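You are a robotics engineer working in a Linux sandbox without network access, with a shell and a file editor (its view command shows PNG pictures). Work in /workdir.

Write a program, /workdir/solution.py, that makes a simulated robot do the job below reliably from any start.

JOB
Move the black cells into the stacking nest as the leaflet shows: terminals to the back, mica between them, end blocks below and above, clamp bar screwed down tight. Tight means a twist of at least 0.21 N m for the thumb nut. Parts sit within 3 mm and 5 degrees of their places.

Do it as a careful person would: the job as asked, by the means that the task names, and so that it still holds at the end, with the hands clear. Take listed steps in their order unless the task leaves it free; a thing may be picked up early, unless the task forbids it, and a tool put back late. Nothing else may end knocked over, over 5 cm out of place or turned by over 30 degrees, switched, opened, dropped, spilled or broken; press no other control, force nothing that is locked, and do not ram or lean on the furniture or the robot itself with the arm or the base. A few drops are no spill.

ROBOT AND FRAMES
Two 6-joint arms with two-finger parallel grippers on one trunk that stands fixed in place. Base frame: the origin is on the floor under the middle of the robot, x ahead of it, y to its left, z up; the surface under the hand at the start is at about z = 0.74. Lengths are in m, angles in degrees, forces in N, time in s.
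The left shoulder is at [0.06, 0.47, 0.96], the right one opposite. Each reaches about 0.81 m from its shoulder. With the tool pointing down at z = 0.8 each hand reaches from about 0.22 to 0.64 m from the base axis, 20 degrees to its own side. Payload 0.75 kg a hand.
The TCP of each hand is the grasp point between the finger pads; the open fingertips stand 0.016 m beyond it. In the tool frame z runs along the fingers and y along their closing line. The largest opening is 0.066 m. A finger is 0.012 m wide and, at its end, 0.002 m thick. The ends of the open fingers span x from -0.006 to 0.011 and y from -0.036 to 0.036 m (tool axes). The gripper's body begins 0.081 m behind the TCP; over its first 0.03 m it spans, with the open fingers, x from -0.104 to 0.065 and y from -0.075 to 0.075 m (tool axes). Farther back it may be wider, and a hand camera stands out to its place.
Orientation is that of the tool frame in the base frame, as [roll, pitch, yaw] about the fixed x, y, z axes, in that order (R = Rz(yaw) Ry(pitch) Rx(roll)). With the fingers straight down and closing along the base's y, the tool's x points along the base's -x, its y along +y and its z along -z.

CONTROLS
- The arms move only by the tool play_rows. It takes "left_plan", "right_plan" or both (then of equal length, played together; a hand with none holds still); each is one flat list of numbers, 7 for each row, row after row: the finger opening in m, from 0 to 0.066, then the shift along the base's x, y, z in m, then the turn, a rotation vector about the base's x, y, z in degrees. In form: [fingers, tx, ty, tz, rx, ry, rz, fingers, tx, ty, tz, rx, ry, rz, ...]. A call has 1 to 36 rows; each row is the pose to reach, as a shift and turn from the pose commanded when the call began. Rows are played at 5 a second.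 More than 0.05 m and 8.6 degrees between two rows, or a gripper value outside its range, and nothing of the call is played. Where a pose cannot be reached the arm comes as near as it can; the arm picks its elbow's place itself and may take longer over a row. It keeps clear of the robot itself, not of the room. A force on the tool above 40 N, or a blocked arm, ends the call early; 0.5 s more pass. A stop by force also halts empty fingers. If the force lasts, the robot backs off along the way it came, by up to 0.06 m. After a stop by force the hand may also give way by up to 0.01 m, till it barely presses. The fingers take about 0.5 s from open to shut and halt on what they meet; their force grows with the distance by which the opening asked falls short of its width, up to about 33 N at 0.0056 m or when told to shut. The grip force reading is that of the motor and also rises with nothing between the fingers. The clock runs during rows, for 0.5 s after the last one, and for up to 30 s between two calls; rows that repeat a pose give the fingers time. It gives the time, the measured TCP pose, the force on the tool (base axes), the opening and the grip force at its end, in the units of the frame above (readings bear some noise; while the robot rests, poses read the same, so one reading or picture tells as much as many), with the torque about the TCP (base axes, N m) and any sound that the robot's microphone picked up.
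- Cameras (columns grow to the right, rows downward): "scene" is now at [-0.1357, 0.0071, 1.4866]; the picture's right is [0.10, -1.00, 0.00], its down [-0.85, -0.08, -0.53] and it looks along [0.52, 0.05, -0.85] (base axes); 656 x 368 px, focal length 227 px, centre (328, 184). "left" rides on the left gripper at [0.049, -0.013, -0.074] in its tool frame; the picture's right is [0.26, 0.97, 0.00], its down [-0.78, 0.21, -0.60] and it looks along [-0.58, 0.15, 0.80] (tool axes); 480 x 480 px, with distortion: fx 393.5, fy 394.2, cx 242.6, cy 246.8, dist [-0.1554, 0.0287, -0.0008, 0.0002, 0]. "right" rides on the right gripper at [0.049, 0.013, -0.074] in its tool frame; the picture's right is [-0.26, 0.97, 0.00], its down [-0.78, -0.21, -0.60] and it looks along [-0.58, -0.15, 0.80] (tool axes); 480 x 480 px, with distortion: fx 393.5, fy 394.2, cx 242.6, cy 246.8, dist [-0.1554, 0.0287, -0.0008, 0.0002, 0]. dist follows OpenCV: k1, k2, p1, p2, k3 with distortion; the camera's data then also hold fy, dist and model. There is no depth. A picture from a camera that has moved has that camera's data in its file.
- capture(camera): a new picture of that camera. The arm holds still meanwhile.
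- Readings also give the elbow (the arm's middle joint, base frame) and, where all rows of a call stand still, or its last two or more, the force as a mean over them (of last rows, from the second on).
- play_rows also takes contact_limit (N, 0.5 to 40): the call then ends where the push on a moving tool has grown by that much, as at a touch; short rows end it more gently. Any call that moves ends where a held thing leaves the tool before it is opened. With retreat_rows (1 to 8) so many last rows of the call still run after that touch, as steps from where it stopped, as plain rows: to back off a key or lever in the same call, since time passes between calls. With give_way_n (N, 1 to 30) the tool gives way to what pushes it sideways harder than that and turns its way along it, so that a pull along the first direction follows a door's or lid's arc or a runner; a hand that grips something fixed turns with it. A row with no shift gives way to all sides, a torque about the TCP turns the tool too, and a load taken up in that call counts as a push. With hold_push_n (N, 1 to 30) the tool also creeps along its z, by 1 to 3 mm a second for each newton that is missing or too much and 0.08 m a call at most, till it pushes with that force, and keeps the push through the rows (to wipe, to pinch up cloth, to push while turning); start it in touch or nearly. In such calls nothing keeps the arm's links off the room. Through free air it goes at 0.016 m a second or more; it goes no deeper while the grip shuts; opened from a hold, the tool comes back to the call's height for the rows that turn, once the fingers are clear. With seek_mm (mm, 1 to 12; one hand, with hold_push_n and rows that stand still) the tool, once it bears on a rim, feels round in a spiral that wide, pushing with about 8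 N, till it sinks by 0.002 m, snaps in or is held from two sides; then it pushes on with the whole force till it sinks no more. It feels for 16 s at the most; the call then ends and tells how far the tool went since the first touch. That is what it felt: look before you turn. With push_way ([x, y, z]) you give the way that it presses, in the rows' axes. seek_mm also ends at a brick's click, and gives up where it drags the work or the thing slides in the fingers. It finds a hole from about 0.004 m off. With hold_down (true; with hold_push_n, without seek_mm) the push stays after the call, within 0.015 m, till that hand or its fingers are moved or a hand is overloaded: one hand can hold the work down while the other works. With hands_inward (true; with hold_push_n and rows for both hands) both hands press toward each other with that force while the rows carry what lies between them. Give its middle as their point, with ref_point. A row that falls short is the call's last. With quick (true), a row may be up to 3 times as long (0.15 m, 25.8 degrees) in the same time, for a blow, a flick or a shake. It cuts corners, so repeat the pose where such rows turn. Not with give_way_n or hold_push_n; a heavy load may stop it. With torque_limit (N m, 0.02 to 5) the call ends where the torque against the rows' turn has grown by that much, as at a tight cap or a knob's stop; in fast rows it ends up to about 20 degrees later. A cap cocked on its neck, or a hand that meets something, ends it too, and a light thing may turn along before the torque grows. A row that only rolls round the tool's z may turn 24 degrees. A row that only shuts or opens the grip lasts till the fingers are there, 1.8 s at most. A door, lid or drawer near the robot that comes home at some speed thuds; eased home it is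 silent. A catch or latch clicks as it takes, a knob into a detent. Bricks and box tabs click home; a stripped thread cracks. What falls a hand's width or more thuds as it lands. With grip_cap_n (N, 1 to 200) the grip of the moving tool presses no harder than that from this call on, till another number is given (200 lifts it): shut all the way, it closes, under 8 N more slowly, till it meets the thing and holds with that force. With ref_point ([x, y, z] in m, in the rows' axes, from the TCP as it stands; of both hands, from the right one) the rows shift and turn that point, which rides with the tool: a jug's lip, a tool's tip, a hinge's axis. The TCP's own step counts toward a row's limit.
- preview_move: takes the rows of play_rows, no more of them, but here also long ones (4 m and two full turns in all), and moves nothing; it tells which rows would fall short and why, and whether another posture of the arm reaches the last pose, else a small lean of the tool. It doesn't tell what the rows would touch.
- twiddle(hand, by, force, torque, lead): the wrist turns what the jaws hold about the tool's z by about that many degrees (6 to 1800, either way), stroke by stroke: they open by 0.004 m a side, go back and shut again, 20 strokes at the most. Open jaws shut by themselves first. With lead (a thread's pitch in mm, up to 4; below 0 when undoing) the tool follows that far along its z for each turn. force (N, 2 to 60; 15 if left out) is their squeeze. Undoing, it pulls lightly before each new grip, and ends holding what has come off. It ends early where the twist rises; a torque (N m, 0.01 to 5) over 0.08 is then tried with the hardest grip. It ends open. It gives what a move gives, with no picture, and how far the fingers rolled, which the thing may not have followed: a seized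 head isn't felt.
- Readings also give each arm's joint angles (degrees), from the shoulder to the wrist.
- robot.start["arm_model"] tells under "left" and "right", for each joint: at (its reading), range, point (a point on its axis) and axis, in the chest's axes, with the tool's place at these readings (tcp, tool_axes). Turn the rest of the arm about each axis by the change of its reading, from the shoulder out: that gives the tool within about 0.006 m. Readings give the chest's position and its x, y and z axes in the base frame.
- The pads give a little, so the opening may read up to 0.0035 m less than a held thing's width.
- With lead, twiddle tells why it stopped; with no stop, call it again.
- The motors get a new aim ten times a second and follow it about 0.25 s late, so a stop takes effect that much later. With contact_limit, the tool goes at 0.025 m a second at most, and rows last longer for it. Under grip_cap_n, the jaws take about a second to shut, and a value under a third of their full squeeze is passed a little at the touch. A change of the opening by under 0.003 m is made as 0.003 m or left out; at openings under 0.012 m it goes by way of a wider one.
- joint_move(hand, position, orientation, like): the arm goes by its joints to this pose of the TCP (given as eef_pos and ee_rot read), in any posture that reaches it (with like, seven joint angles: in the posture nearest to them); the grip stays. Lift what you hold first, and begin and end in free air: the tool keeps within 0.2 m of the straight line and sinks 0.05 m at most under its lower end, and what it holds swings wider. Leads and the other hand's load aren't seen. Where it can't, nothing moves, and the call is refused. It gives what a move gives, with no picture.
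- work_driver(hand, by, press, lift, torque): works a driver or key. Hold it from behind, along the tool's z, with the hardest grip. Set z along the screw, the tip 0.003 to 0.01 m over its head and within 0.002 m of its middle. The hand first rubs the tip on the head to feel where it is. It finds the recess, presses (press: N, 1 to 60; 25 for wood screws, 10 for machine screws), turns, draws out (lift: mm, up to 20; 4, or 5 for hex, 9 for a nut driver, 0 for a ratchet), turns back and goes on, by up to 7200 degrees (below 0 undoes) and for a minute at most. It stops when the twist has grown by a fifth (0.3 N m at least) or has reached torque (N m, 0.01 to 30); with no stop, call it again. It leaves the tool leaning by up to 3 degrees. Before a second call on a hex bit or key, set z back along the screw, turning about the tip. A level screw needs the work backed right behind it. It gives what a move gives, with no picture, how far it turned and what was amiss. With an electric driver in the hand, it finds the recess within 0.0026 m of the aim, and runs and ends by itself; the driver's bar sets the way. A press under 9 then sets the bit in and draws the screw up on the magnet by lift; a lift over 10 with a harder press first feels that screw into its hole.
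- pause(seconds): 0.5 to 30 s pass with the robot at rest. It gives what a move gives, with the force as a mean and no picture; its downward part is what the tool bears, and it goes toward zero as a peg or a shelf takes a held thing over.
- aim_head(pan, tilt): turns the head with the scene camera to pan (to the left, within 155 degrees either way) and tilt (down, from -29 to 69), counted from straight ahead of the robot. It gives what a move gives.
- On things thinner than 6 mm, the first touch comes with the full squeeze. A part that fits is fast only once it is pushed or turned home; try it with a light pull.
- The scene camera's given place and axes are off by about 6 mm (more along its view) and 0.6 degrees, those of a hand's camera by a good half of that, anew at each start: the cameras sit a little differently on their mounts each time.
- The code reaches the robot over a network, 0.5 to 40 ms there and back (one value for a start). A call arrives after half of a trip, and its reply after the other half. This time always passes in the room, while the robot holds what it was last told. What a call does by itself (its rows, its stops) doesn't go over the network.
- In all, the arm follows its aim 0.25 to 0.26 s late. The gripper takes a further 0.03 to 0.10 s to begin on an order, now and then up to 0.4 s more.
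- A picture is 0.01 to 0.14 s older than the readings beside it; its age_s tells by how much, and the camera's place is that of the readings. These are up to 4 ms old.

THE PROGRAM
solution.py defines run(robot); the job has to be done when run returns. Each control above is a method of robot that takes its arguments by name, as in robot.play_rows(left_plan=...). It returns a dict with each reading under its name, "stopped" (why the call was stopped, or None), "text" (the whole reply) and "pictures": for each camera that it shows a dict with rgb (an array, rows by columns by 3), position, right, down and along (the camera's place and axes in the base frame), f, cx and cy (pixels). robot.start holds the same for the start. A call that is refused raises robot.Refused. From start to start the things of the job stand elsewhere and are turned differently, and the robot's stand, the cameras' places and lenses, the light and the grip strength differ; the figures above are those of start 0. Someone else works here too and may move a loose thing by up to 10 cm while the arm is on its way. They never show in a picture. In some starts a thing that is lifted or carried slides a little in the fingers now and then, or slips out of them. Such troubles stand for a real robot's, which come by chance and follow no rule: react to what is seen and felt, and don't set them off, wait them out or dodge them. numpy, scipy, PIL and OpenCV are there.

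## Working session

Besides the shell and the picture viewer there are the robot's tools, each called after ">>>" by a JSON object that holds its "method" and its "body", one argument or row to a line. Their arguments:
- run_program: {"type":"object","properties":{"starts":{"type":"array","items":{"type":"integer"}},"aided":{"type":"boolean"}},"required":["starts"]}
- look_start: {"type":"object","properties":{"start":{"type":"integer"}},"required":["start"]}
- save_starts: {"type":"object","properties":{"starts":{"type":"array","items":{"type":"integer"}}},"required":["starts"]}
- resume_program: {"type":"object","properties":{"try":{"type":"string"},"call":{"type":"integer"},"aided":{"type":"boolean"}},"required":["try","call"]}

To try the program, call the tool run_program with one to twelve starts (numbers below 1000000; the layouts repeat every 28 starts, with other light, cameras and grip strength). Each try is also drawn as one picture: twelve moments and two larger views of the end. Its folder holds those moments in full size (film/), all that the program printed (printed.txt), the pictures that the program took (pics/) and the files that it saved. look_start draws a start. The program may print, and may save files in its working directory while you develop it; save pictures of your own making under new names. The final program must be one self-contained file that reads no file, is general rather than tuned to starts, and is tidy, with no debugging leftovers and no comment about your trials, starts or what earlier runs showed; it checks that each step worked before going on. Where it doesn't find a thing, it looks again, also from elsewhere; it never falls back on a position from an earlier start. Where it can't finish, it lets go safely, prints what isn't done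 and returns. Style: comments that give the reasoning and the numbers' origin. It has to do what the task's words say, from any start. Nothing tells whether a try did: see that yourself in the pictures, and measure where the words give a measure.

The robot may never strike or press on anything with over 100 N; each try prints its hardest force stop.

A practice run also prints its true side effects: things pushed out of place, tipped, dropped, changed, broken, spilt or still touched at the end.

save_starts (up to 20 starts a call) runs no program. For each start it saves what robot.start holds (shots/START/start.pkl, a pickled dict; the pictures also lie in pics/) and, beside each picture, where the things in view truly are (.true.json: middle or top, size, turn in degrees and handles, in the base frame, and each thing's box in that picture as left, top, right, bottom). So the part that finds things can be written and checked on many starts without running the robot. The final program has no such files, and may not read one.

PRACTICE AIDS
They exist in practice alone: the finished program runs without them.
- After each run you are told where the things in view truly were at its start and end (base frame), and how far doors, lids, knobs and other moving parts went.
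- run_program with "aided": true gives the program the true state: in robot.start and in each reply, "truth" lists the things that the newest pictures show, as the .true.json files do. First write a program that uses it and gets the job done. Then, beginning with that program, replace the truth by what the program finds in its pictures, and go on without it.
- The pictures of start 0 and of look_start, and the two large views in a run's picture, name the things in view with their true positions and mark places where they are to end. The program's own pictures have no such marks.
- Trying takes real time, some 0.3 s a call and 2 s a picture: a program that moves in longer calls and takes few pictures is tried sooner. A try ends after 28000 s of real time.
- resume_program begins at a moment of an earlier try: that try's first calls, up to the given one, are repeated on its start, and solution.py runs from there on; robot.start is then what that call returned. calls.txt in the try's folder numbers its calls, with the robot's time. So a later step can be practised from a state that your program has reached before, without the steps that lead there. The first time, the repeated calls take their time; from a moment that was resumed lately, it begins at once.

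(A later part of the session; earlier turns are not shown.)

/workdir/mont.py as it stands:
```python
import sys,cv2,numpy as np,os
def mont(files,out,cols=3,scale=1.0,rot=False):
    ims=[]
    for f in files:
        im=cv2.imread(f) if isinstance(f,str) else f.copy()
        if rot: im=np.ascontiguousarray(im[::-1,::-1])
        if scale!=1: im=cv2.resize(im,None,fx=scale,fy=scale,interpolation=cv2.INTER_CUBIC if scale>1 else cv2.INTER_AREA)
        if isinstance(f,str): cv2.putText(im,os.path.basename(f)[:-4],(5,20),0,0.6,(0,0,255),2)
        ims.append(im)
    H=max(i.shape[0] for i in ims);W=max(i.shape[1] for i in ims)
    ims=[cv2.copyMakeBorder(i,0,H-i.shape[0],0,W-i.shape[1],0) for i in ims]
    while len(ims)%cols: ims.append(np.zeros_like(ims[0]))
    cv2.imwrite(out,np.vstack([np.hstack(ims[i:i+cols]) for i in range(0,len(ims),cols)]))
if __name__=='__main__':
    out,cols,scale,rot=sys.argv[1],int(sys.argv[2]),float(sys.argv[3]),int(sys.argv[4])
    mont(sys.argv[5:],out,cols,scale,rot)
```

```bash
cd /workdir; cat runs/012_start3/printed.txt | cut -c1-190
```

```text
CHECKPOINT fetch nut call 6 t=11.1,5.7 cpu=1
  look0 c8 left fix 405/468 d=[-0.8 -0.8  1.2 -2.2  2.5 -0.7]
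  look1 c10 left fix 98/131 d=[-0.4  0.2  1.8  0.1 -0.3  0. ] | 76/82 d=[-0.5 -0.5  0.5 -0.1  0.2  0.4]
    take nut left lean16.0 tilt0.0 yaw36.0 x-0.0 al0.0 d-2.0 off [ 0.8  1.8 28.4  0.1  0.4  0.1]
  look2 c14 left fix 149/183 d=[ 0.9  0.8 -1.  -0.3 -0.3 -0.1] | 69/79 d=[ 0.9  0.8 -0.6  0.   0.3  0.6]
    take nut left lean16.0 tilt0.0 yaw36.0 x-0.0 al0.0 d-2.0 off [4.8 1.4 8.2 0.1 0.1 1. ]
  look3 c17 left fix 91/128 d=[-0.2  0.5 -0.4 -0.   0.2 -0.1] | 77/84 d=[-0.5  0.3 -0.5  0.  -0.   0.4]
    take nut left lean16.0 tilt-0.0 yaw36.0 x0.0 al-0.0 d-2.0 off [ 0.1  0.1 20.8  0.2  0.5  0.5]
    at grip [-0.2 -0.4  1.   0.1  0.2 -0.1] touch False F[-1.6, 0.6, 1.0] T[0.04, 0.11, 0.04] 
    opening 0.0284 30.1
  look4 c21 left fix 97/145 d=[-0.3  0.2  0.2  0.1  0.1 -0.1] | 57/62 d=[-0.5 -0.5  0.4 -0.1  0.5  0.1]
    held lean16.7 tilt-0.1 yaw36.1 x-0.6 al0.4 d-1.3 at [100.8, 53.3, 37.5, 1.3, 0.6, 54.6] 0.0284
    lay nut [-183.0, 60.0, 9.0, 0.0, 0.0, 15.0] [3.]
  look5 c23 left fix 228/230 d=[ 1.2 -1.6 -0.3  0.2  0.1  0.1] | 59/61 d=[-0.2  0.   0.1  0.1 -0.5  0.2]
    held lean16.2 tilt-0.1 yaw36.3 x-0.7 al0.6 d-1.2 at [-181.0, 57.6, 40.3, -0.8, -0.4, 15.2] 0.0284
  look6 c27 left fix 182/185 d=[-0.3  0.1 -0.4  0.   0.  -0. ] | 60/62 d=[ 0.  -0.   0.1  0.1 -0.1 -0. ]
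    held lean16.1 tilt-0.2 yaw36.3 x-0.7 al0.6 d-1.2 at [-182.0, 59.1, 21.1, -0.4, 0.1, 15.1] 0.0284
    laid [-182.8, 58.8, 9.2, -0.3, -0.1, 15.1] F[0.2, 2.0, 1.3] T[-0.07, -0.03, -0.01] 
  look7 c31 left fix 181/183 d=[-0.  -0.   0.1 -0.  -0.   0. ] | 74/81 d=[-1.3  1.7 -0.3  0.8  1.4  2.6]
    rests [-184.1, 60.5, 8.7, 1.1, 1.1, 17.8] 0.86
CHECKPOINT far block call 32 t=47.0,5.7 cpu=4
  look8 c35 right fix 535/616 d=[ 2.4 -1.3 -0.4 -2.3 -0.7  2. ]
  look9 c37 right fix 31/36 d=[ 0.3 -4.9  3.8 -0.1 -0.2 -0.8] | 42/45 d=[4.4 0.5 4.5 2.4 2.7 0.3]
    take block right lean45.0 tilt5.0 yaw153.0 x-0.0 al-15.0 d-5.4 off [ 6.6 29.3 32.   4.   0.8  1.1]
  look10 c39 right fix 21/27 d=[ 0.2 -0.9 -0.5 -0.1 -0.1 -0. ] | 49/49 d=[-0.3  0.  -0.4  0.1 -0.3 -0.1]
    take block right lean45.0 tilt5.0 yaw153.0 x-0.1 al-14.9 d-4.8 off [ 1.9  0.1 18.7  0.2  0.1  0.2]
    at grip [ 1.2  0.6  1.7  0.9  0.1 -0.7] touch True F[5.4, 2.2, 9.1] T[0.07, 0.23, 0.23] 
    opening 0.0518 29.0
  look11 c45 right fix 34/50 d=[-0.6 -1.6  0.3 -0.  -0.2  0.1] | 3/67 d=[-0.4  0.3  0.1  0.3  1.  -0.1]
    held lean45.8 tilt4.5 yaw152.6 x-0.5 al-12.4 d-3.3 at [182.2, -201.1, 20.3, 1.5, 4.6, 1.5] 0.0518
    lay block [-183.0, 180.0, 9.6, 0.0, 0.0, 0.0] [6.2]
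  look12 c48 right fix 0/2 d=[ 1.2  2.6  4.7  0.9  0.1 -0.3] | 22/120 d=[-1.4 -0.5  0.7 -3.  -4.2  4.2]
    held lean45.8 tilt4.5 yaw152.6 x-0.5 al-12.4 d-3.3 at [-187.1, 183.1, 39.0, 0.7, 0.4, -0.1] 0.0515
  look13 c52 right fix 0/0 d=[ 0.4  0.6  1.2  0.2  0.1 -0.1] | 42/107 d=[  6.2  -7.1 -10.2   2.1   6.9  13.8]
    held lean45.8 tilt4.5 yaw152.6 x-0.5 al-12.4 d-3.3 at [-186.5, 182.6, 24.5, 0.5, 0.0, 0.4] 0.0515
  look14 c56 right fix 0/0 d=[ 0.2  0.1  0.  -0.  -0.  -0. ] | 57/114 d=[ 0.2 -3.8 -4.8  1.   5.1 11.7]
    held lean49.7 tilt12.5 yaw161.4 x0.3 al-7.7 d-7.0 at [-184.3, 175.4, 27.3, -1.2, 8.9, -9.1] 0.0515
  look15 c60 right fix 0/3 d=[ 0.3  0.2  0.9 -0.  -0.1  0.1] | 58/120 d=[-4.  -2.9  3.7 -1.9 -6.9  5.3]
    held lean42.1 tilt17.5 yaw163.8 x-3.6 al-13.0 d-6.6 at [-181.4, 186.6, 31.1, 9.0, 2.2, 0.0] 0.0515
    laid [-180.5, 190.1, 31.7, 3.4, -0.5, 0.2] F[-1.9, -2.7, 17.4] T[0.04, 0.5, 0.05] 
  look16 c65 right fix 1/48 d=[-0.8 -0.1  0.4  0.3  0.3 -0.2] | 8/134 d=[ 5.2  2.4  0.8 -1.2 -0.4  3.4]
    rests [-180.5, 190.1, 6.0, 0.0, 0.0, 0.2] 0.06
CHECKPOINT block call 66 t=52.9,98.7 cpu=8
  look17 c70 left fix 18/29 d=[-0.3  1.3 -0.4  0.2  0.   0. ] | 23/46 d=[-0.1 -0.5 -0.6 -1.1  3.7 -3. ]
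    take block left lean30.0 tilt0.0 yaw173.2 x-0.4 al-60.1 d2.1 off [  2.2 105.3  32.2   1.2   4.    9.9]
  look18 c72 left fix 60/92 d=[ 0.7 -0.   0.3 -0.1 -0.1  0.1] | 72/82 d=[ -1.2   0.2   2.5   0.5 -10.1 -12.1]
    take block left lean30.0 tilt0.0 yaw173.2 x0.3 al-60.0 d-0.9 off [17.9  3.9 23.7  0.8 10.  12.5]
  look19 c74 left fix 78/104 d=[ 0.5 -0.2  1.1 -0.2  0.1  0. ] | 88/101 d=[ 1.3  1.3  0.4 -0.1 -0.5 -0.1]
    take block left lean30.0 tilt0.0 yaw173.2 x0.4 al-60.0 d-0.9 off [ 0.3  3.8 20.9  0.5  0.4  0. ]
  look20 c76 left fix 89/105 d=[-0.1  0.6 -0.1  0.1  0.1 -0.1] | 87/106 d=[ 0.2  0.4  0.   0.2 -0.  -0.1]
    take block left lean30.0 tilt0.0 yaw173.2 x0.4 al-59.9 d-0.8 off [ 0.   0.2 19.6  0.1  0.3  0.2]
    at grip [ 0.2 -0.9 -0.5 -0.3 -0.1 -0.1] touch True F[-1.2, 2.7, 2.4] T[0.1, 0.03, 0.1] 
    opening 0.0529 29.8
  look21 c80 left fix 62/84 d=[-0.2  0.2 -0.1  0.   0.  -0. ] | 93/111 d=[ 5.9 -5.3  1.4  2.3  3.1  4.6]
    held lean32.7 tilt0.6 yaw178.3 x0.9 al-57.2 d-0.6 at [-177.3, 187.2, 35.1, -1.1, -5.6, -20.3] 0.0518
    to seat [inf] [0.0, 0.0, 28.0, 0.0, 0.0, 0.0]
    lay block [-183.0, 180.0, 6.5, 0.0, 0.0, 0.0] [6.]
  look22 c82 left fix 63/86 d=[-0.5 -1.1  0.6 -0.1 -0.  -0. ] | 85/89 d=[ 1.2  0.1  1.8 -0.1  2.2  0.1]
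    held lean35.0 tilt0.8 yaw178.3 x0.9 al-57.2 d-0.6 at [-183.3, 179.9, 33.7, -2.5, -0.2, 0.2] 0.0518
  look23 c84 left fix 44/62 d=[-0.  -0.2 -0.1  0.  -0.1  0. ] | 87/91 d=[ 0.3 -0.   0.4  0.   0.5  0. ]
    held lean35.5 tilt0.7 yaw178.3 x0.9 al-57.1 d-0.6 at [-182.2, 179.9, 17.7, -0.6, -0.2, -0.1] 0.0515
    laid [-182.2, 176.2, 6.2, -0.4, -0.2, -0.2] F[-1.5, 1.6, 3.4] T[0.15, 0.03, 0.08] 
  look24 c88 left fix 42/53 d=[ 0.1 -0.1  0.1 -0.  -0.  -0. ] | 56/59 d=[ 1.1 -3.  -0.4 -0.1  0.4 -0. ]
    rests [-181.1, 173.2, 5.6, -0.1, 0.4, -0.2] 0.88
  look25 c92 left fix 215/259 d=[-1.5 -1.5 -0.4  0.1  0.2 -0.1] | 72/79 d=[-0.6 -0.1 -0.   0.1  0.2 -0.3]
    take block left lean27.0 tilt0.0 yaw0.0 x-0.0 al-42.0 d5.4 off [ 0.1  5.2 28.1  6.1  0.4  0.2]
  look26 c94 left fix 175/203 d=[-0.4 -0.6  0.1 -0.  -0.  -0. ] | 80/81 d=[ 0.2 -0.2  0.3  0.2  0.1 -0.1]
    take block left lean27.0 tilt0.0 yaw0.0 x-0.0 al-42.0 d5.4 off [ 0.1  0.9 20.2  0.3  0.2  0. ]
    at grip [ 1.7 -0.3  0.2  0.  -0.2  0.5] touch True F[-3.1, 4.2, 5.8] T[0.08, -0.04, -0.03] 
    opening 0.0515 30.1
  look27 c98 left fix 99/127 d=[-0.5  0.1  0.2  0.   0.1  0. ] | 65/86 d=[ 0.   0.3 -0.1 -1.2 -0.8 -0.9]
    held lean26.2 tilt0.4 yaw-0.9 x1.3 al-42.8 d4.7 at [-182.3, 173.8, 41.8, -0.4, -0.2, 0.2] 0.0515
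    to seat [0.3] [0.0, 0.0, 32.0, 0.0, 0.0, 0.0]
  look28 c100 left fix 147/157 d=[-0.2  0.3  1.3  0.1 -0.  -0.1] | 105/112 d=[-1.4  1.7  3.3  0.4 -1.1  0.2]
    held lean25.1 tilt0.1 yaw-0.5 x-0.1 al-40.2 d6.3 at [5.4, 1.2, 173.7, -0.7, -0.1, 0.4] 0.0515
  look29 c104 left fix 143/157 d=[ 0.   0.   0.4  0.1 -0.  -0. ] | 87/105 d=[-0.2  0.1  0.2 -0.   0.   0.1]
    held lean25.1 tilt0.2 yaw-0.5 x-0.1 al-39.9 d6.3 at [-3.6, 2.7, 159.9, 1.0, 1.0, -0.2] 0.0515
    to seat [0.4] [0.0, 0.0, 29.0, 0.0, 0.0, 0.0]
  look30 c107 left fix 122/141 d=[-0.1 -0.  -0.2  0.   0.  -0. ] | 93/108 d=[ 0.  -0.  -0.1  0.1  0.1 -0. ]
    held lean25.2 tilt0.1 yaw-0.4 x-0.1 al-39.9 d6.3 at [0.1, 0.5, 159.7, 0.1, 0.4, 0.1] 0.0515
      lower [-1.3 -0.3  6.  -0.3 -0.3  0.1] F[6.0, -4.3, -0.9] T[0.05, 0.06, -0.11] 
      lower [-0.6 -0.6 -4.  -0.1  0.2 -0. ] F[-3.9, 4.6, -1.5] T[-0.04, 0.02, -0.03] 
  look31 c110 left fix 214/244 d=[ 0.2 -0.3 -0.3 -0.1  0.   0. ] | 85/89 d=[-0.1  0.  -0.1  0.1  0.2  0. ]
    held lean25.4 tilt-0.0 yaw-0.4 x-0.1 al-39.9 d6.3 at [-0.7, -0.6, 138.2, 0.1, 0.4, -0.0] 0.0515
    caught [0.7 0.6 4.8 0.1 0.4 0. ]
  look32 c115 left fix 137/153 d=[-0.3 -0.   0.2  0.   0.  -0. ] | 97/102 d=[ 0.6 -0.   2.2 -0.2 -3.4  0.1]
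    held lean22.0 tilt0.2 yaw-0.4 x-0.1 al-40.0 d6.2 at [0.2, 0.6, 157.7, -3.2, -0.1, 0.2] 0.0515
    to seat [0.6] [0.0, 0.0, 32.0, 0.0, 0.0, 0.0]
  look33 c118 left fix 163/176 d=[ 0.2  0.2  0.3  0.  -0.   0. ] | 79/97 d=[ 0.2  0.   0.1 -0.1 -0.2  0.1]
    held lean21.8 tilt0.3 yaw-0.4 x-0.0 al-40.2 d6.2 at [0.0, 1.4, 161.6, 0.2, 0.2, -0.0] 0.0515
      lower [-0.5 -0.5 -1.1 -0.1  0.4  0. ] F[3.6, -2.5, -0.2] T[0.07, 0.04, -0.01] 
  look34 c120 left fix 234/261 d=[-0.1 -0.1  0.1 -0.   0.  -0. ] | 92/98 d=[-0.1  0.   0.6  0.3 -0.8 -0. ]
    held lean20.9 tilt0.1 yaw-0.3 x-0.0 al-40.0 d6.1 at [-0.8, -0.5, 141.0, -0.9, 0.7, -0.1] 0.0515
      lower [-0.7 -0.8 61.9  0.1  0.2 -0.1] F[2.3, -2.7, 1.3] T[0.04, 0.11, -0.06] 
      lower [-0.6 -0.4 15.3 -0.2  0.2 -0.1] F[2.4, -2.6, 0.6] T[0.13, 0.05, -0.14] 
      lower [-0.9 -0.4 -1.4 -0.   0.3 -0. ] F[-2.1, -0.6, 2.0] T[0.01, 0.0, -0.01] 
    release [-1.0, -0.4, 30.6, -0.0, 0.3, -0.0] F[-2.1, -0.6, 2.0] T[0.01, 0.0, -0.01]  room [3.1] [-43.7  68.7  39.3 -15.4  58.1  52.9]
  look35 c126 left fix 514/541 d=[ 0.1 -0.3  0.5  0.   0.   0.1] | 31/32 d=[-0.4  0.  -0.4  0.5  0.3 -0.2]
    rests [-0.4, 0.0, 27.6, 0.5, 0.3, -0.2] 0.84
CHECKPOINT cell call 127 t=190.0,109.2 cpu=20
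  look36 c129 left fix 338/395 d=[-0.5 -0.1 -0.3  0.1  0.1 -0.2] | 192/212 d=[-0.7 -2.2 -3.4 -0.   0.2  0.3]
    take cell left lean24.0 tilt0.0 yaw0.0 x0.0 al-42.0 d-4.0 off [ 2.1  3.4 34.   0.2  0.4  0.3]
  look37 c133 left fix 293/356 d=[-0.1 -0.2 -0.  -0.   0.  -0. ] | 213/242 d=[ 0.2 -0.4 -0.3 -0.1  0.1 -0.4]
    take cell left lean24.0 tilt0.0 yaw0.0 x-0.0 al-42.0 d-4.0 off [ 2.2  0.7 19.3  0.4  0.3  0.2]
    at grip [-0.2 -0.9  0.2  0.   0.1  0.1] touch False F[1.2, 0.6, 1.1] T[-0.02, 0.11, -0.1] 
    opening 0.0554 29.7
  look38 c137 left fix 286/326 d=[-0.1  0.1 -0.2  0.   0.1  0. ] | 214/242 d=[-0.9 -0.9 -1.1 -0.5  0.2  1. ]
    held lean24.2 tilt0.7 yaw0.7 x1.3 al-42.6 d-5.4 at [-98.3, 204.4, 60.8, -0.1, -0.4, -0.2] 0.0554
    to seat [0.2] [0.0, 0.0, 42.7, 0.0, 0.0, 0.0]
  look39 c139 left fix 35/40 d=[-0.2  0.   1.2 -0.  -0.1 -0.1] | 189/245 d=[ 0.2 -0.1 -0.3 -0.1  0.1 -0. ]
    held lean24.2 tilt0.8 yaw0.7 x1.4 al-42.9 d-5.5 at [-1.3, 1.0, 172.3, -0.0, -0.2, -0.4] 0.0554
  look40 c143 left fix 61/72 d=[-0.  -0.1  0.   0.   0.   0. ] | 175/232 d=[ 0.  -0.   0.  -0.  -0.1  0. ]
    held lean24.2 tilt0.9 yaw0.7 x1.4 al-42.9 d-5.5 at [-0.6, 1.8, 160.7, 0.3, 0.3, 0.1] 0.0554
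  look41 c147 left fix 61/73 d=[ 0.1 -0.1 -0.   0.  -0.   0. ] | 185/253 d=[ 0.   0.   0.1 -0.2 -0.2  0.2]
    held lean23.9 tilt1.2 yaw0.8 x1.4 al-42.9 d-5.6 at [0.8, 0.6, 164.4, -0.2, -0.4, -0.2] 0.0554
      lower [-0.1 -1.1 -0.6 -0.1 -0.2  0. ] F[3.6, -3.4, 0.5] T[0.04, 0.04, -0.04] 
  look42 c149 left fix 147/156 d=[-0.1  0.  -0.  -0.1  0.1 -0. ] | 174/224 d=[-0.  -0.  -0.1  0.   0.2 -0.1]
    held lean24.1 tilt1.1 yaw0.8 x1.4 al-42.9 d-5.5 at [-0.3, -0.7, 142.6, 0.0, 0.0, 0.1] 0.0554
      lower [-0.1 -0.9 53.8  0.2  0.1  0.1] F[0.7, -0.5, 0.5] T[0.03, 0.07, -0.07] 
      lower [ 0.  -0.9  0.8  0.  -0.1  0.1] F[0.4, -0.9, 1.0] T[0.13, 0.07, -0.11] 
    release [0.0, -0.9, 43.6, 0.0, -0.1, 0.1] F[0.4, -0.9, 1.0] T[0.13, 0.07, -0.11]  room [7.5] [-43.   68.1  41.1 -19.   55.5  54.6]
  look43 c154 left fix 440/465 d=[-0.3 -0.3 -0.4  0.1  0.1  0. ] | 149/210 d=[-0.5 -0.9 -1.4 -0.3  2.3 -0.1]
    rests [-0.5, -0.9, 39.6, -0.3, 2.3, -0.1] 0.69
CHECKPOINT mica call 155 t=229.9,109.2 cpu=26
  look44 c158 right fix 353/473 d=[ 3.   3.9 -1.9  0.3  0.7  1.1] | 117/117 d=[-0.2 -0.2  0.7 -0.2 -0.1  0.2]
    take mica right lean33.0 tilt0.0 yaw180.0 x-0.0 al48.0 d-4.0 off [ 4.4  2.6 22.1  1.2  4.1  1.7]
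  look45 c162 right fix 336/457 d=[-0.2 -0.3 -0.1 -0.1  0.1  0. ] | 119/119 d=[-0.2 -0.1  0.1 -0.   0.  -0.1]
    take mica right lean33.0 tilt0.0 yaw180.0 x0.0 al48.0 d-4.0 off [ 2.7  4.1 24.5  1.5  1.2  0.4]
  look46 c166 right fix 343/457 d=[ 0.  -0.   0.1 -0.  -0.   0. ] | 127/127 d=[ 0.  -0.3  0.1  0.1 -0.1  0. ]
    take mica right lean33.0 tilt0.0 yaw180.0 x-0.0 al48.0 d-4.0 off [ 2.2  0.3 19.8  0.1  0.1  0.2]
    at grip [ 0.9 -1.2  1.9  0.4  0.4 -0.5] touch False F[-5.6, -1.9, 8.3] T[0.1, 0.36, 0.12] 
    opening 0.0511 12.1
  look47 c171 right fix 251/316 d=[ 0.1  0.3  0.3  0.  -0.   0.1] | 103/104 d=[ 0.2 -3.1  0.8  0.8  0.1  1.1]
    held lean33.3 tilt0.1 yaw-179.3 x-0.1 al43.7 d-3.3 at [32.6, -391.3, 46.1, -0.2, 0.1, -3.2] 0.0511
    to seat [inf] [0.0, 0.0, 49.5, 0.0, 0.0, 0.0]
    lay mica [60.0, -385.0, 11.5, 0.0, 0.0, 0.0] [5.3]
  look48 c173 right fix 294/355 d=[ 0.7  0.2  0.5 -0.1  0.   0. ] | 109/110 d=[ 0.1  0.  -0.1 -0.1 -0.   0.1]
    held lean33.3 tilt0.1 yaw-179.2 x-0.1 al43.8 d-3.3 at [56.3, -386.4, 38.7, -0.3, 0.7, 0.1] 0.0511
  look49 c177 right fix 323/363 d=[-0.1 -0.8 -0.  -0.1  0.   0. ] | 103/105 d=[-1.2 -0.1  0.7 -0.4 -0.   0.3]
    held lean33.3 tilt0.6 yaw-179.2 x-0.2 al42.5 d-3.4 at [58.7, -384.3, 23.1, 0.1, 0.6, -0.1] 0.0511
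    laid [61.5, -389.3, 12.4, -0.0, -0.2, -0.3] F[-1.9, -0.9, 3.7] T[-0.07, 0.11, 0.08] 
  look50 c181 right fix 373/474 d=[-0.4  0.2 -0.2  0.1  0.1 -0.1] | 135/135 d=[-1.4 -1.3  1.2 -0.2 -0.5 -0. ]
    rests [60.1, -390.6, 12.7, -0.2, -0.5, -0.3] 0.96
  look51 c185 right fix 356/496 d=[ 0.2  0.5 -0.1  0.1  0.  -0. ] | 111/111 d=[ 0.  -0.1  0.9 -0.   0.   0.1]
    take mica right lean42.0 tilt0.0 yaw180.0 x0.0 al54.0 d-4.0 off [ 1.   0.8 29.2  0.2  0.6  0. ]
  look52 c189 right fix 344/487 d=[ 0.2 -0.1 -0.1  0.  -0.  -0. ] | 117/117 d=[-0.   0.2 -0.2 -0.  -0.1 -0.1]
    take mica right lean42.0 tilt0.0 yaw180.0 x-0.0 al54.0 d-4.0 off [ 0.4  0.2 19.6  0.3  0.   0.2]
    at grip [ 1.   0.7  5.8  0.5  0.1 -0.3] touch False F[-12.7, -5.7, 22.8] T[-0.08, 0.45, 0.0] 
Traceback (most recent call last):
  File "solution.py", line 1477, in run
    checkpoint(B, kind); bring(B, kind, B.T @ shift(z=z + SIZE[kind][2] / 2)); z += SIZE[kind][2]
                         ~~~~~^^^^^^^^^^^^^^^^^^^^^^^^^^^^^^^^^^^^^^^^^^^^^^^
  File "solution.py", line 1457, in bring
    arm = take(B, plan, parts or B.loose(kind)); part = arm.held
  File "solution.py", line 1279, in take
    raise Trouble(f"the fingers didn't get down beside the {part.kind}")
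<run_path>.Trouble: the fingers didn't get down beside the mica
```

```bash
cd /workdir; python3 mont.py tmp/a.png 3 1 0 runs/012_start12/v01[345].jpg runs/012_start3/v05[12].jpg runs/012_start3/v047.jpg
```

```text
(no output)
```

View /workdir/tmp/a.png

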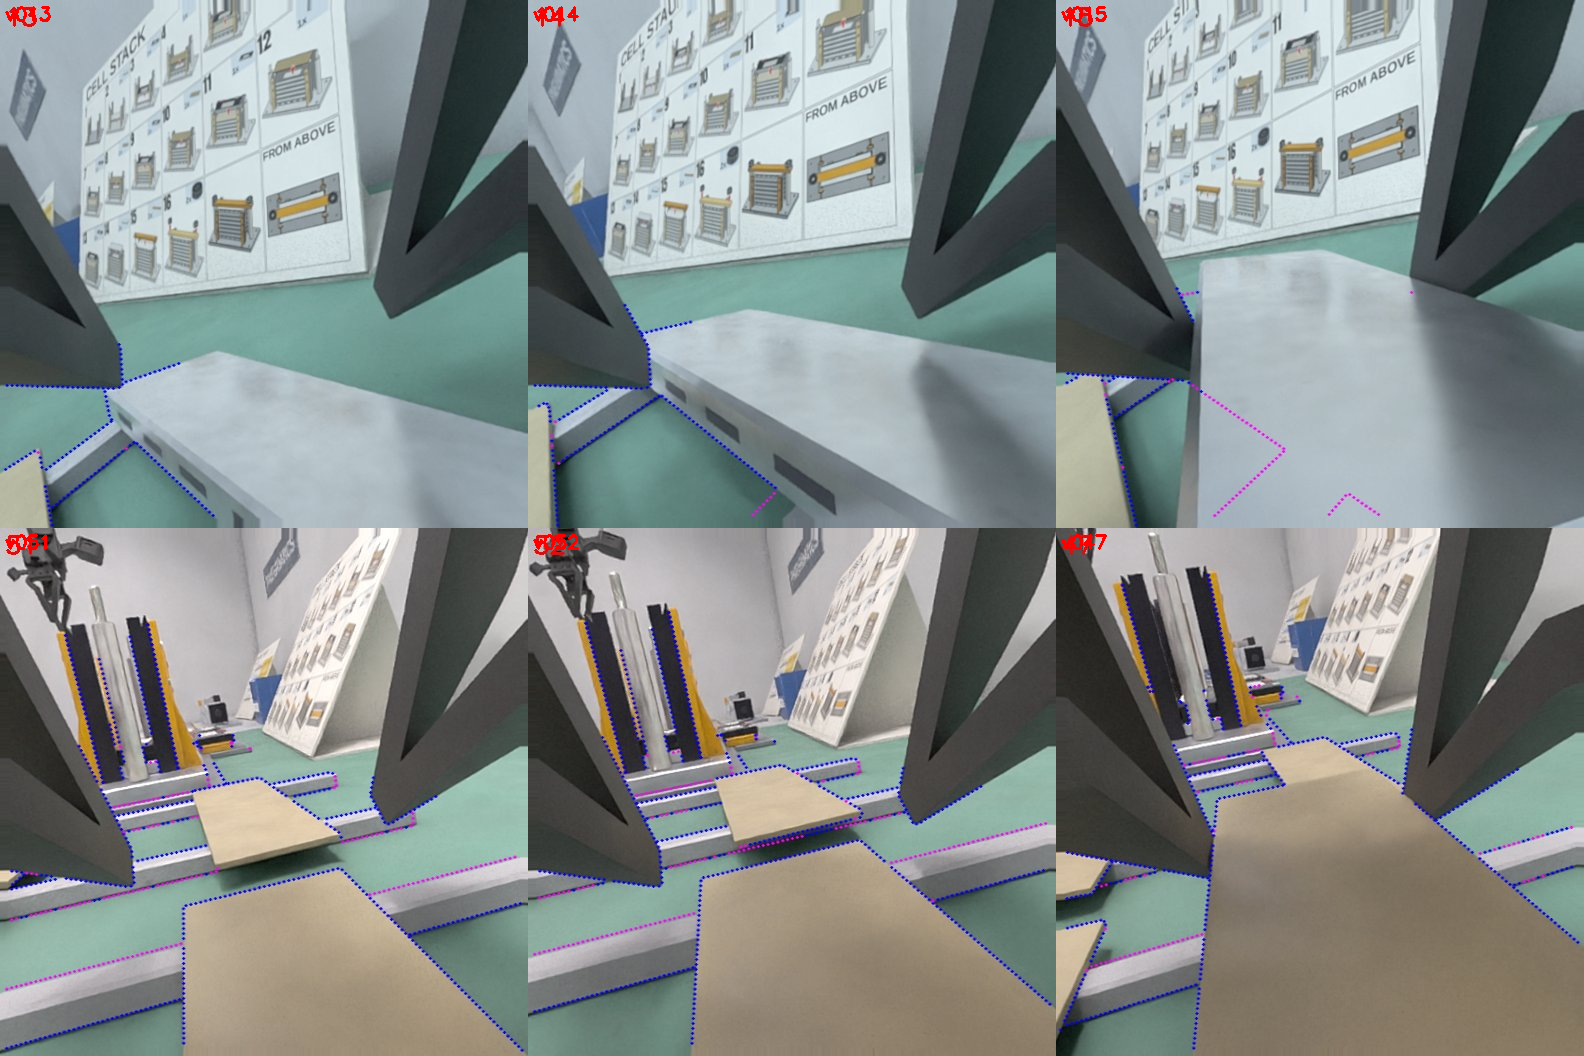

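```bash
cd /workdir; ls -l --time-style=full-iso runs/012_start3/{ck6.pkl,ck32.pkl,ck127.pkl,v000.jpg,v052.jpg,log.pkl,film.png,solution.py} runs/012_start12/{v000.jpg,v015.jpg,log.pkl,film.png,solution.py} | cut -c30-; head -20 runs/012_start3/calls.txt | cut -c1-200; tail -30 runs/009_start16/printed.txt | cut -c1-250; cat ex6.py
```

```text
163 1970-01-01 00:00:00.000000000 +0000 runs/012_start12/film.png
466 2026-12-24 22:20:01.431679190 +0000 runs/012_start12/log.pkl
974 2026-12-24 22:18:13.703743521 +0000 runs/012_start12/solution.py
235 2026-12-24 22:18:28.191674733 +0000 runs/012_start12/v000.jpg
061 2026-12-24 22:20:01.427108911 +0000 runs/012_start12/v015.jpg
114 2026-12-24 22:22:12.970236996 +0000 runs/012_start3/ck127.pkl
497 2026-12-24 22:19:09.236018461 +0000 runs/012_start3/ck32.pkl
254 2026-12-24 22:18:22.450481375 +0000 runs/012_start3/ck6.pkl
036 1970-01-01 00:00:00.000000000 +0000 runs/012_start3/film.png
452 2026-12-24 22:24:15.987691359 +0000 runs/012_start3/log.pkl
974 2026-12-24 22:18:12.172446149 +0000 runs/012_start3/solution.py
066 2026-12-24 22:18:27.577794965 +0000 runs/012_start3/v000.jpg
558 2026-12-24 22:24:13.358561678 +0000 runs/012_start3/v052.jpg
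1 5.0 s play_rows
2 5.7 s joint_move
3 10.3 s play_rows
4 11.1 s joint_move
5 12.1 s aim_head
6 12.1 s capture
7 15.8 s play_rows
8 15.8 s capture
9 20.4 s play_rows
10 20.4 s capture
11 21.7 s play_rows
12 22.7 s play_rows
13 23.6 s play_rows
14 23.6 s capture
15 25.2 s play_rows
16 26.1 s play_rows
17 26.1 s capture
18 27.9 s play_rows
19 29.9 s play_rows
20 31.6 s play_rows
left_opening: 0.0
left_grip_force: 14.9
left_joint angles: [38.0, 21.6, 0.0, 83.7, -1.9, 71.8, 18.4]
left_elbow: [0.1908, 0.3681, 1.2169]
right_eef_pos: [0.3251, -0.4944, 1.0181]
right_ee_rot: [-179.9, 1.5, 175.3]
r
 166.1 the jaws are shut, and hold nothing F [-0.2, 0.1, 0.9] T [0.03, 0.01, -0.01] op 0.0
[ -4.4  98.  183.8  -1.6   0.3  72.4]
[{'name': 'clamp bar', 'centre': [0.431, 0.101, 0.891], 'size': [0.22, 0.024, 0.012], 'yaw': -90.0, 'tilt': 0, 'foot_top_z': [0.885, 0.897]}, {'name': 'thumb nut', 'centre': [0.43, 0.197, 0.912], 'size': [0.03, 0.03, 0.018], 'yaw': -116.0, 'tilt': 0,
: [[1.0, 0.0, 0.0], [0.0, 1.0, 0.0], [0.0, 0.0, 1.0]]
head pan, tilt: [17.6, 64.0]
fingers rolled: 0.0
strokes: 0
stopped: the jaws are shut, and hold nothing ['stopped', 'text', 't', 'chest position', 'chest axes', 'head pan, tilt', 'fingers rolled', 'strokes', 'truth', 'pictures']
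t: 168.2
left_eef_pos: [0.4303, 0.1886, 0.9378]
left_ee_rot: [179.1, 3.3, 159.8]
left_contact_force: [1.1, -0.2, 0.9]
left_mean force: [0.39, -0.26, 0.56]
left_torque: [0.04, 0.02, -0.01]
left_opening: 0.0
left_grip_force: 15.0
left_joint angles: [38.0, 21.6, 0.0, 83.8, -1.9, 71.8, 18.4]
left_elbow: [0.1908, 0.3681, 1.2169]
right_eef_pos: [0.3251, -0.4944, 1.0181]
right_ee_rot: [-179.9, 1.5, 175.3
 168.2 the jaws are shut, and hold nothing F [1.1, -0.2, 0.9] T [0.04, 0.02, -0.01] op 0.0
[ -4.5  98.  183.6  -1.6   0.3  72.4]
[{'name': 'clamp bar', 'centre': [0.431, 0.101, 0.891], 'size': [0.22, 0.024, 0.012], 'yaw': -90.0, 'tilt': 0, 'foot_top_z': [0.885, 0.897]}, {'name': 'thumb nut', 'centre': [0.43, 0.197, 0.912], 'size': [0.03, 0.03, 0.018], 'yaw': -116.0, 'tilt': 0,
def say(arm,tag=''):
    r=arm.reply; print(tag,r['t'],r['stopped'],'F',r[arm.name+'_contact_force'],'T',r[arm.name+'_torque'],'op',arm.opening)
def run(robot):
  try:
    B=setup(robot); L,R=B.arms
    B.park(R); B.park(L)
    arm=L
    B.travel(arm,B.T@shift(-0.05,0.06*arm.side,0.22)@grip(0 if arm.side>0 else 180,0,0,0)); B.look(arm,calibrate=True); B.look(arm,calibrate=True); print(u(between(arm.told_mount,arm.mount)))
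    part=nearest(B,'bar',0,0)
    take(B,L,part,grip(0,10,0,-1.5))
    at=lambda z: B.T@shift(z=z)@inv(part.T)
    B.travel(arm,at(0.19))
    for i in range(5):
        part.sd=spread(1,1); B.look(arm,part); e=rel(B,arm.tool@part.T); print('over studs',e)
        if i and np.abs(e[[0,1,5]]*[1,1,1.7]).max()<0.6: break
        arm.settle(at(0.182),spread([.4,.4,3],[.7,.7,.2]))
    for z in(0.174,0.166,0.152):
        arm.move(at(z),pace=0.3,free=False); say(arm)
        part.sd=spread(1,[1,3,1]); B.look(arm,part); print('lowered',z,rel(B,arm.tool@part.T))
    letgo(B,L,B.T@shift(z=0.1505))
    part=nearest(B,'nut',-158,51); part.T=pose(part.T[:3,3])
    take(B,L,part,grip(0,0,0,-3))
    at=lambda z: B.T@shift(y=STUD_Y,z=z)@pose(R=(inv(B.T)@R0)[:3,:3])@shift(*-part.T[:3,3])
    R0=grip(0,0,0,0)
    B.travel(arm,at(0.20))
    for i in range(5):
        part.sd=spread(1,1); B.look(arm,part); e=rel(B,arm.tool@part.T); print('over stud',e)
        if i and np.abs(e[:2]-[0,97]).max()<0.6: break
        arm.settle(at(0.186),spread([.4,.4,3],[.7,.7,1]))
    for z in(0.179,0.175,0.171):
        arm.move(at(z),pace=0.3,free=False); say(arm); print(rel(B,arm.tool@part.T))
    B.look(arm,part); print(rel(B,arm.tool@part.T))
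    for i in range(5):
        arm.note(robot.twiddle(hand='left',by=720,force=15,torque=0.3,lead=1.25)); print(arm.reply['text'].split('chest axes')[1][-400:], [k for k in arm.reply if 'left' not in k and 'right' not in k]); print(arm.reply['text'][:400]); say(arm); print(rel(B,arm.tool@part.T))
        r=robot.capture(camera='left'); print([t for t in r['truth'] if t['name'] in('thumb nut','clamp bar')])
  finally: dump()
```

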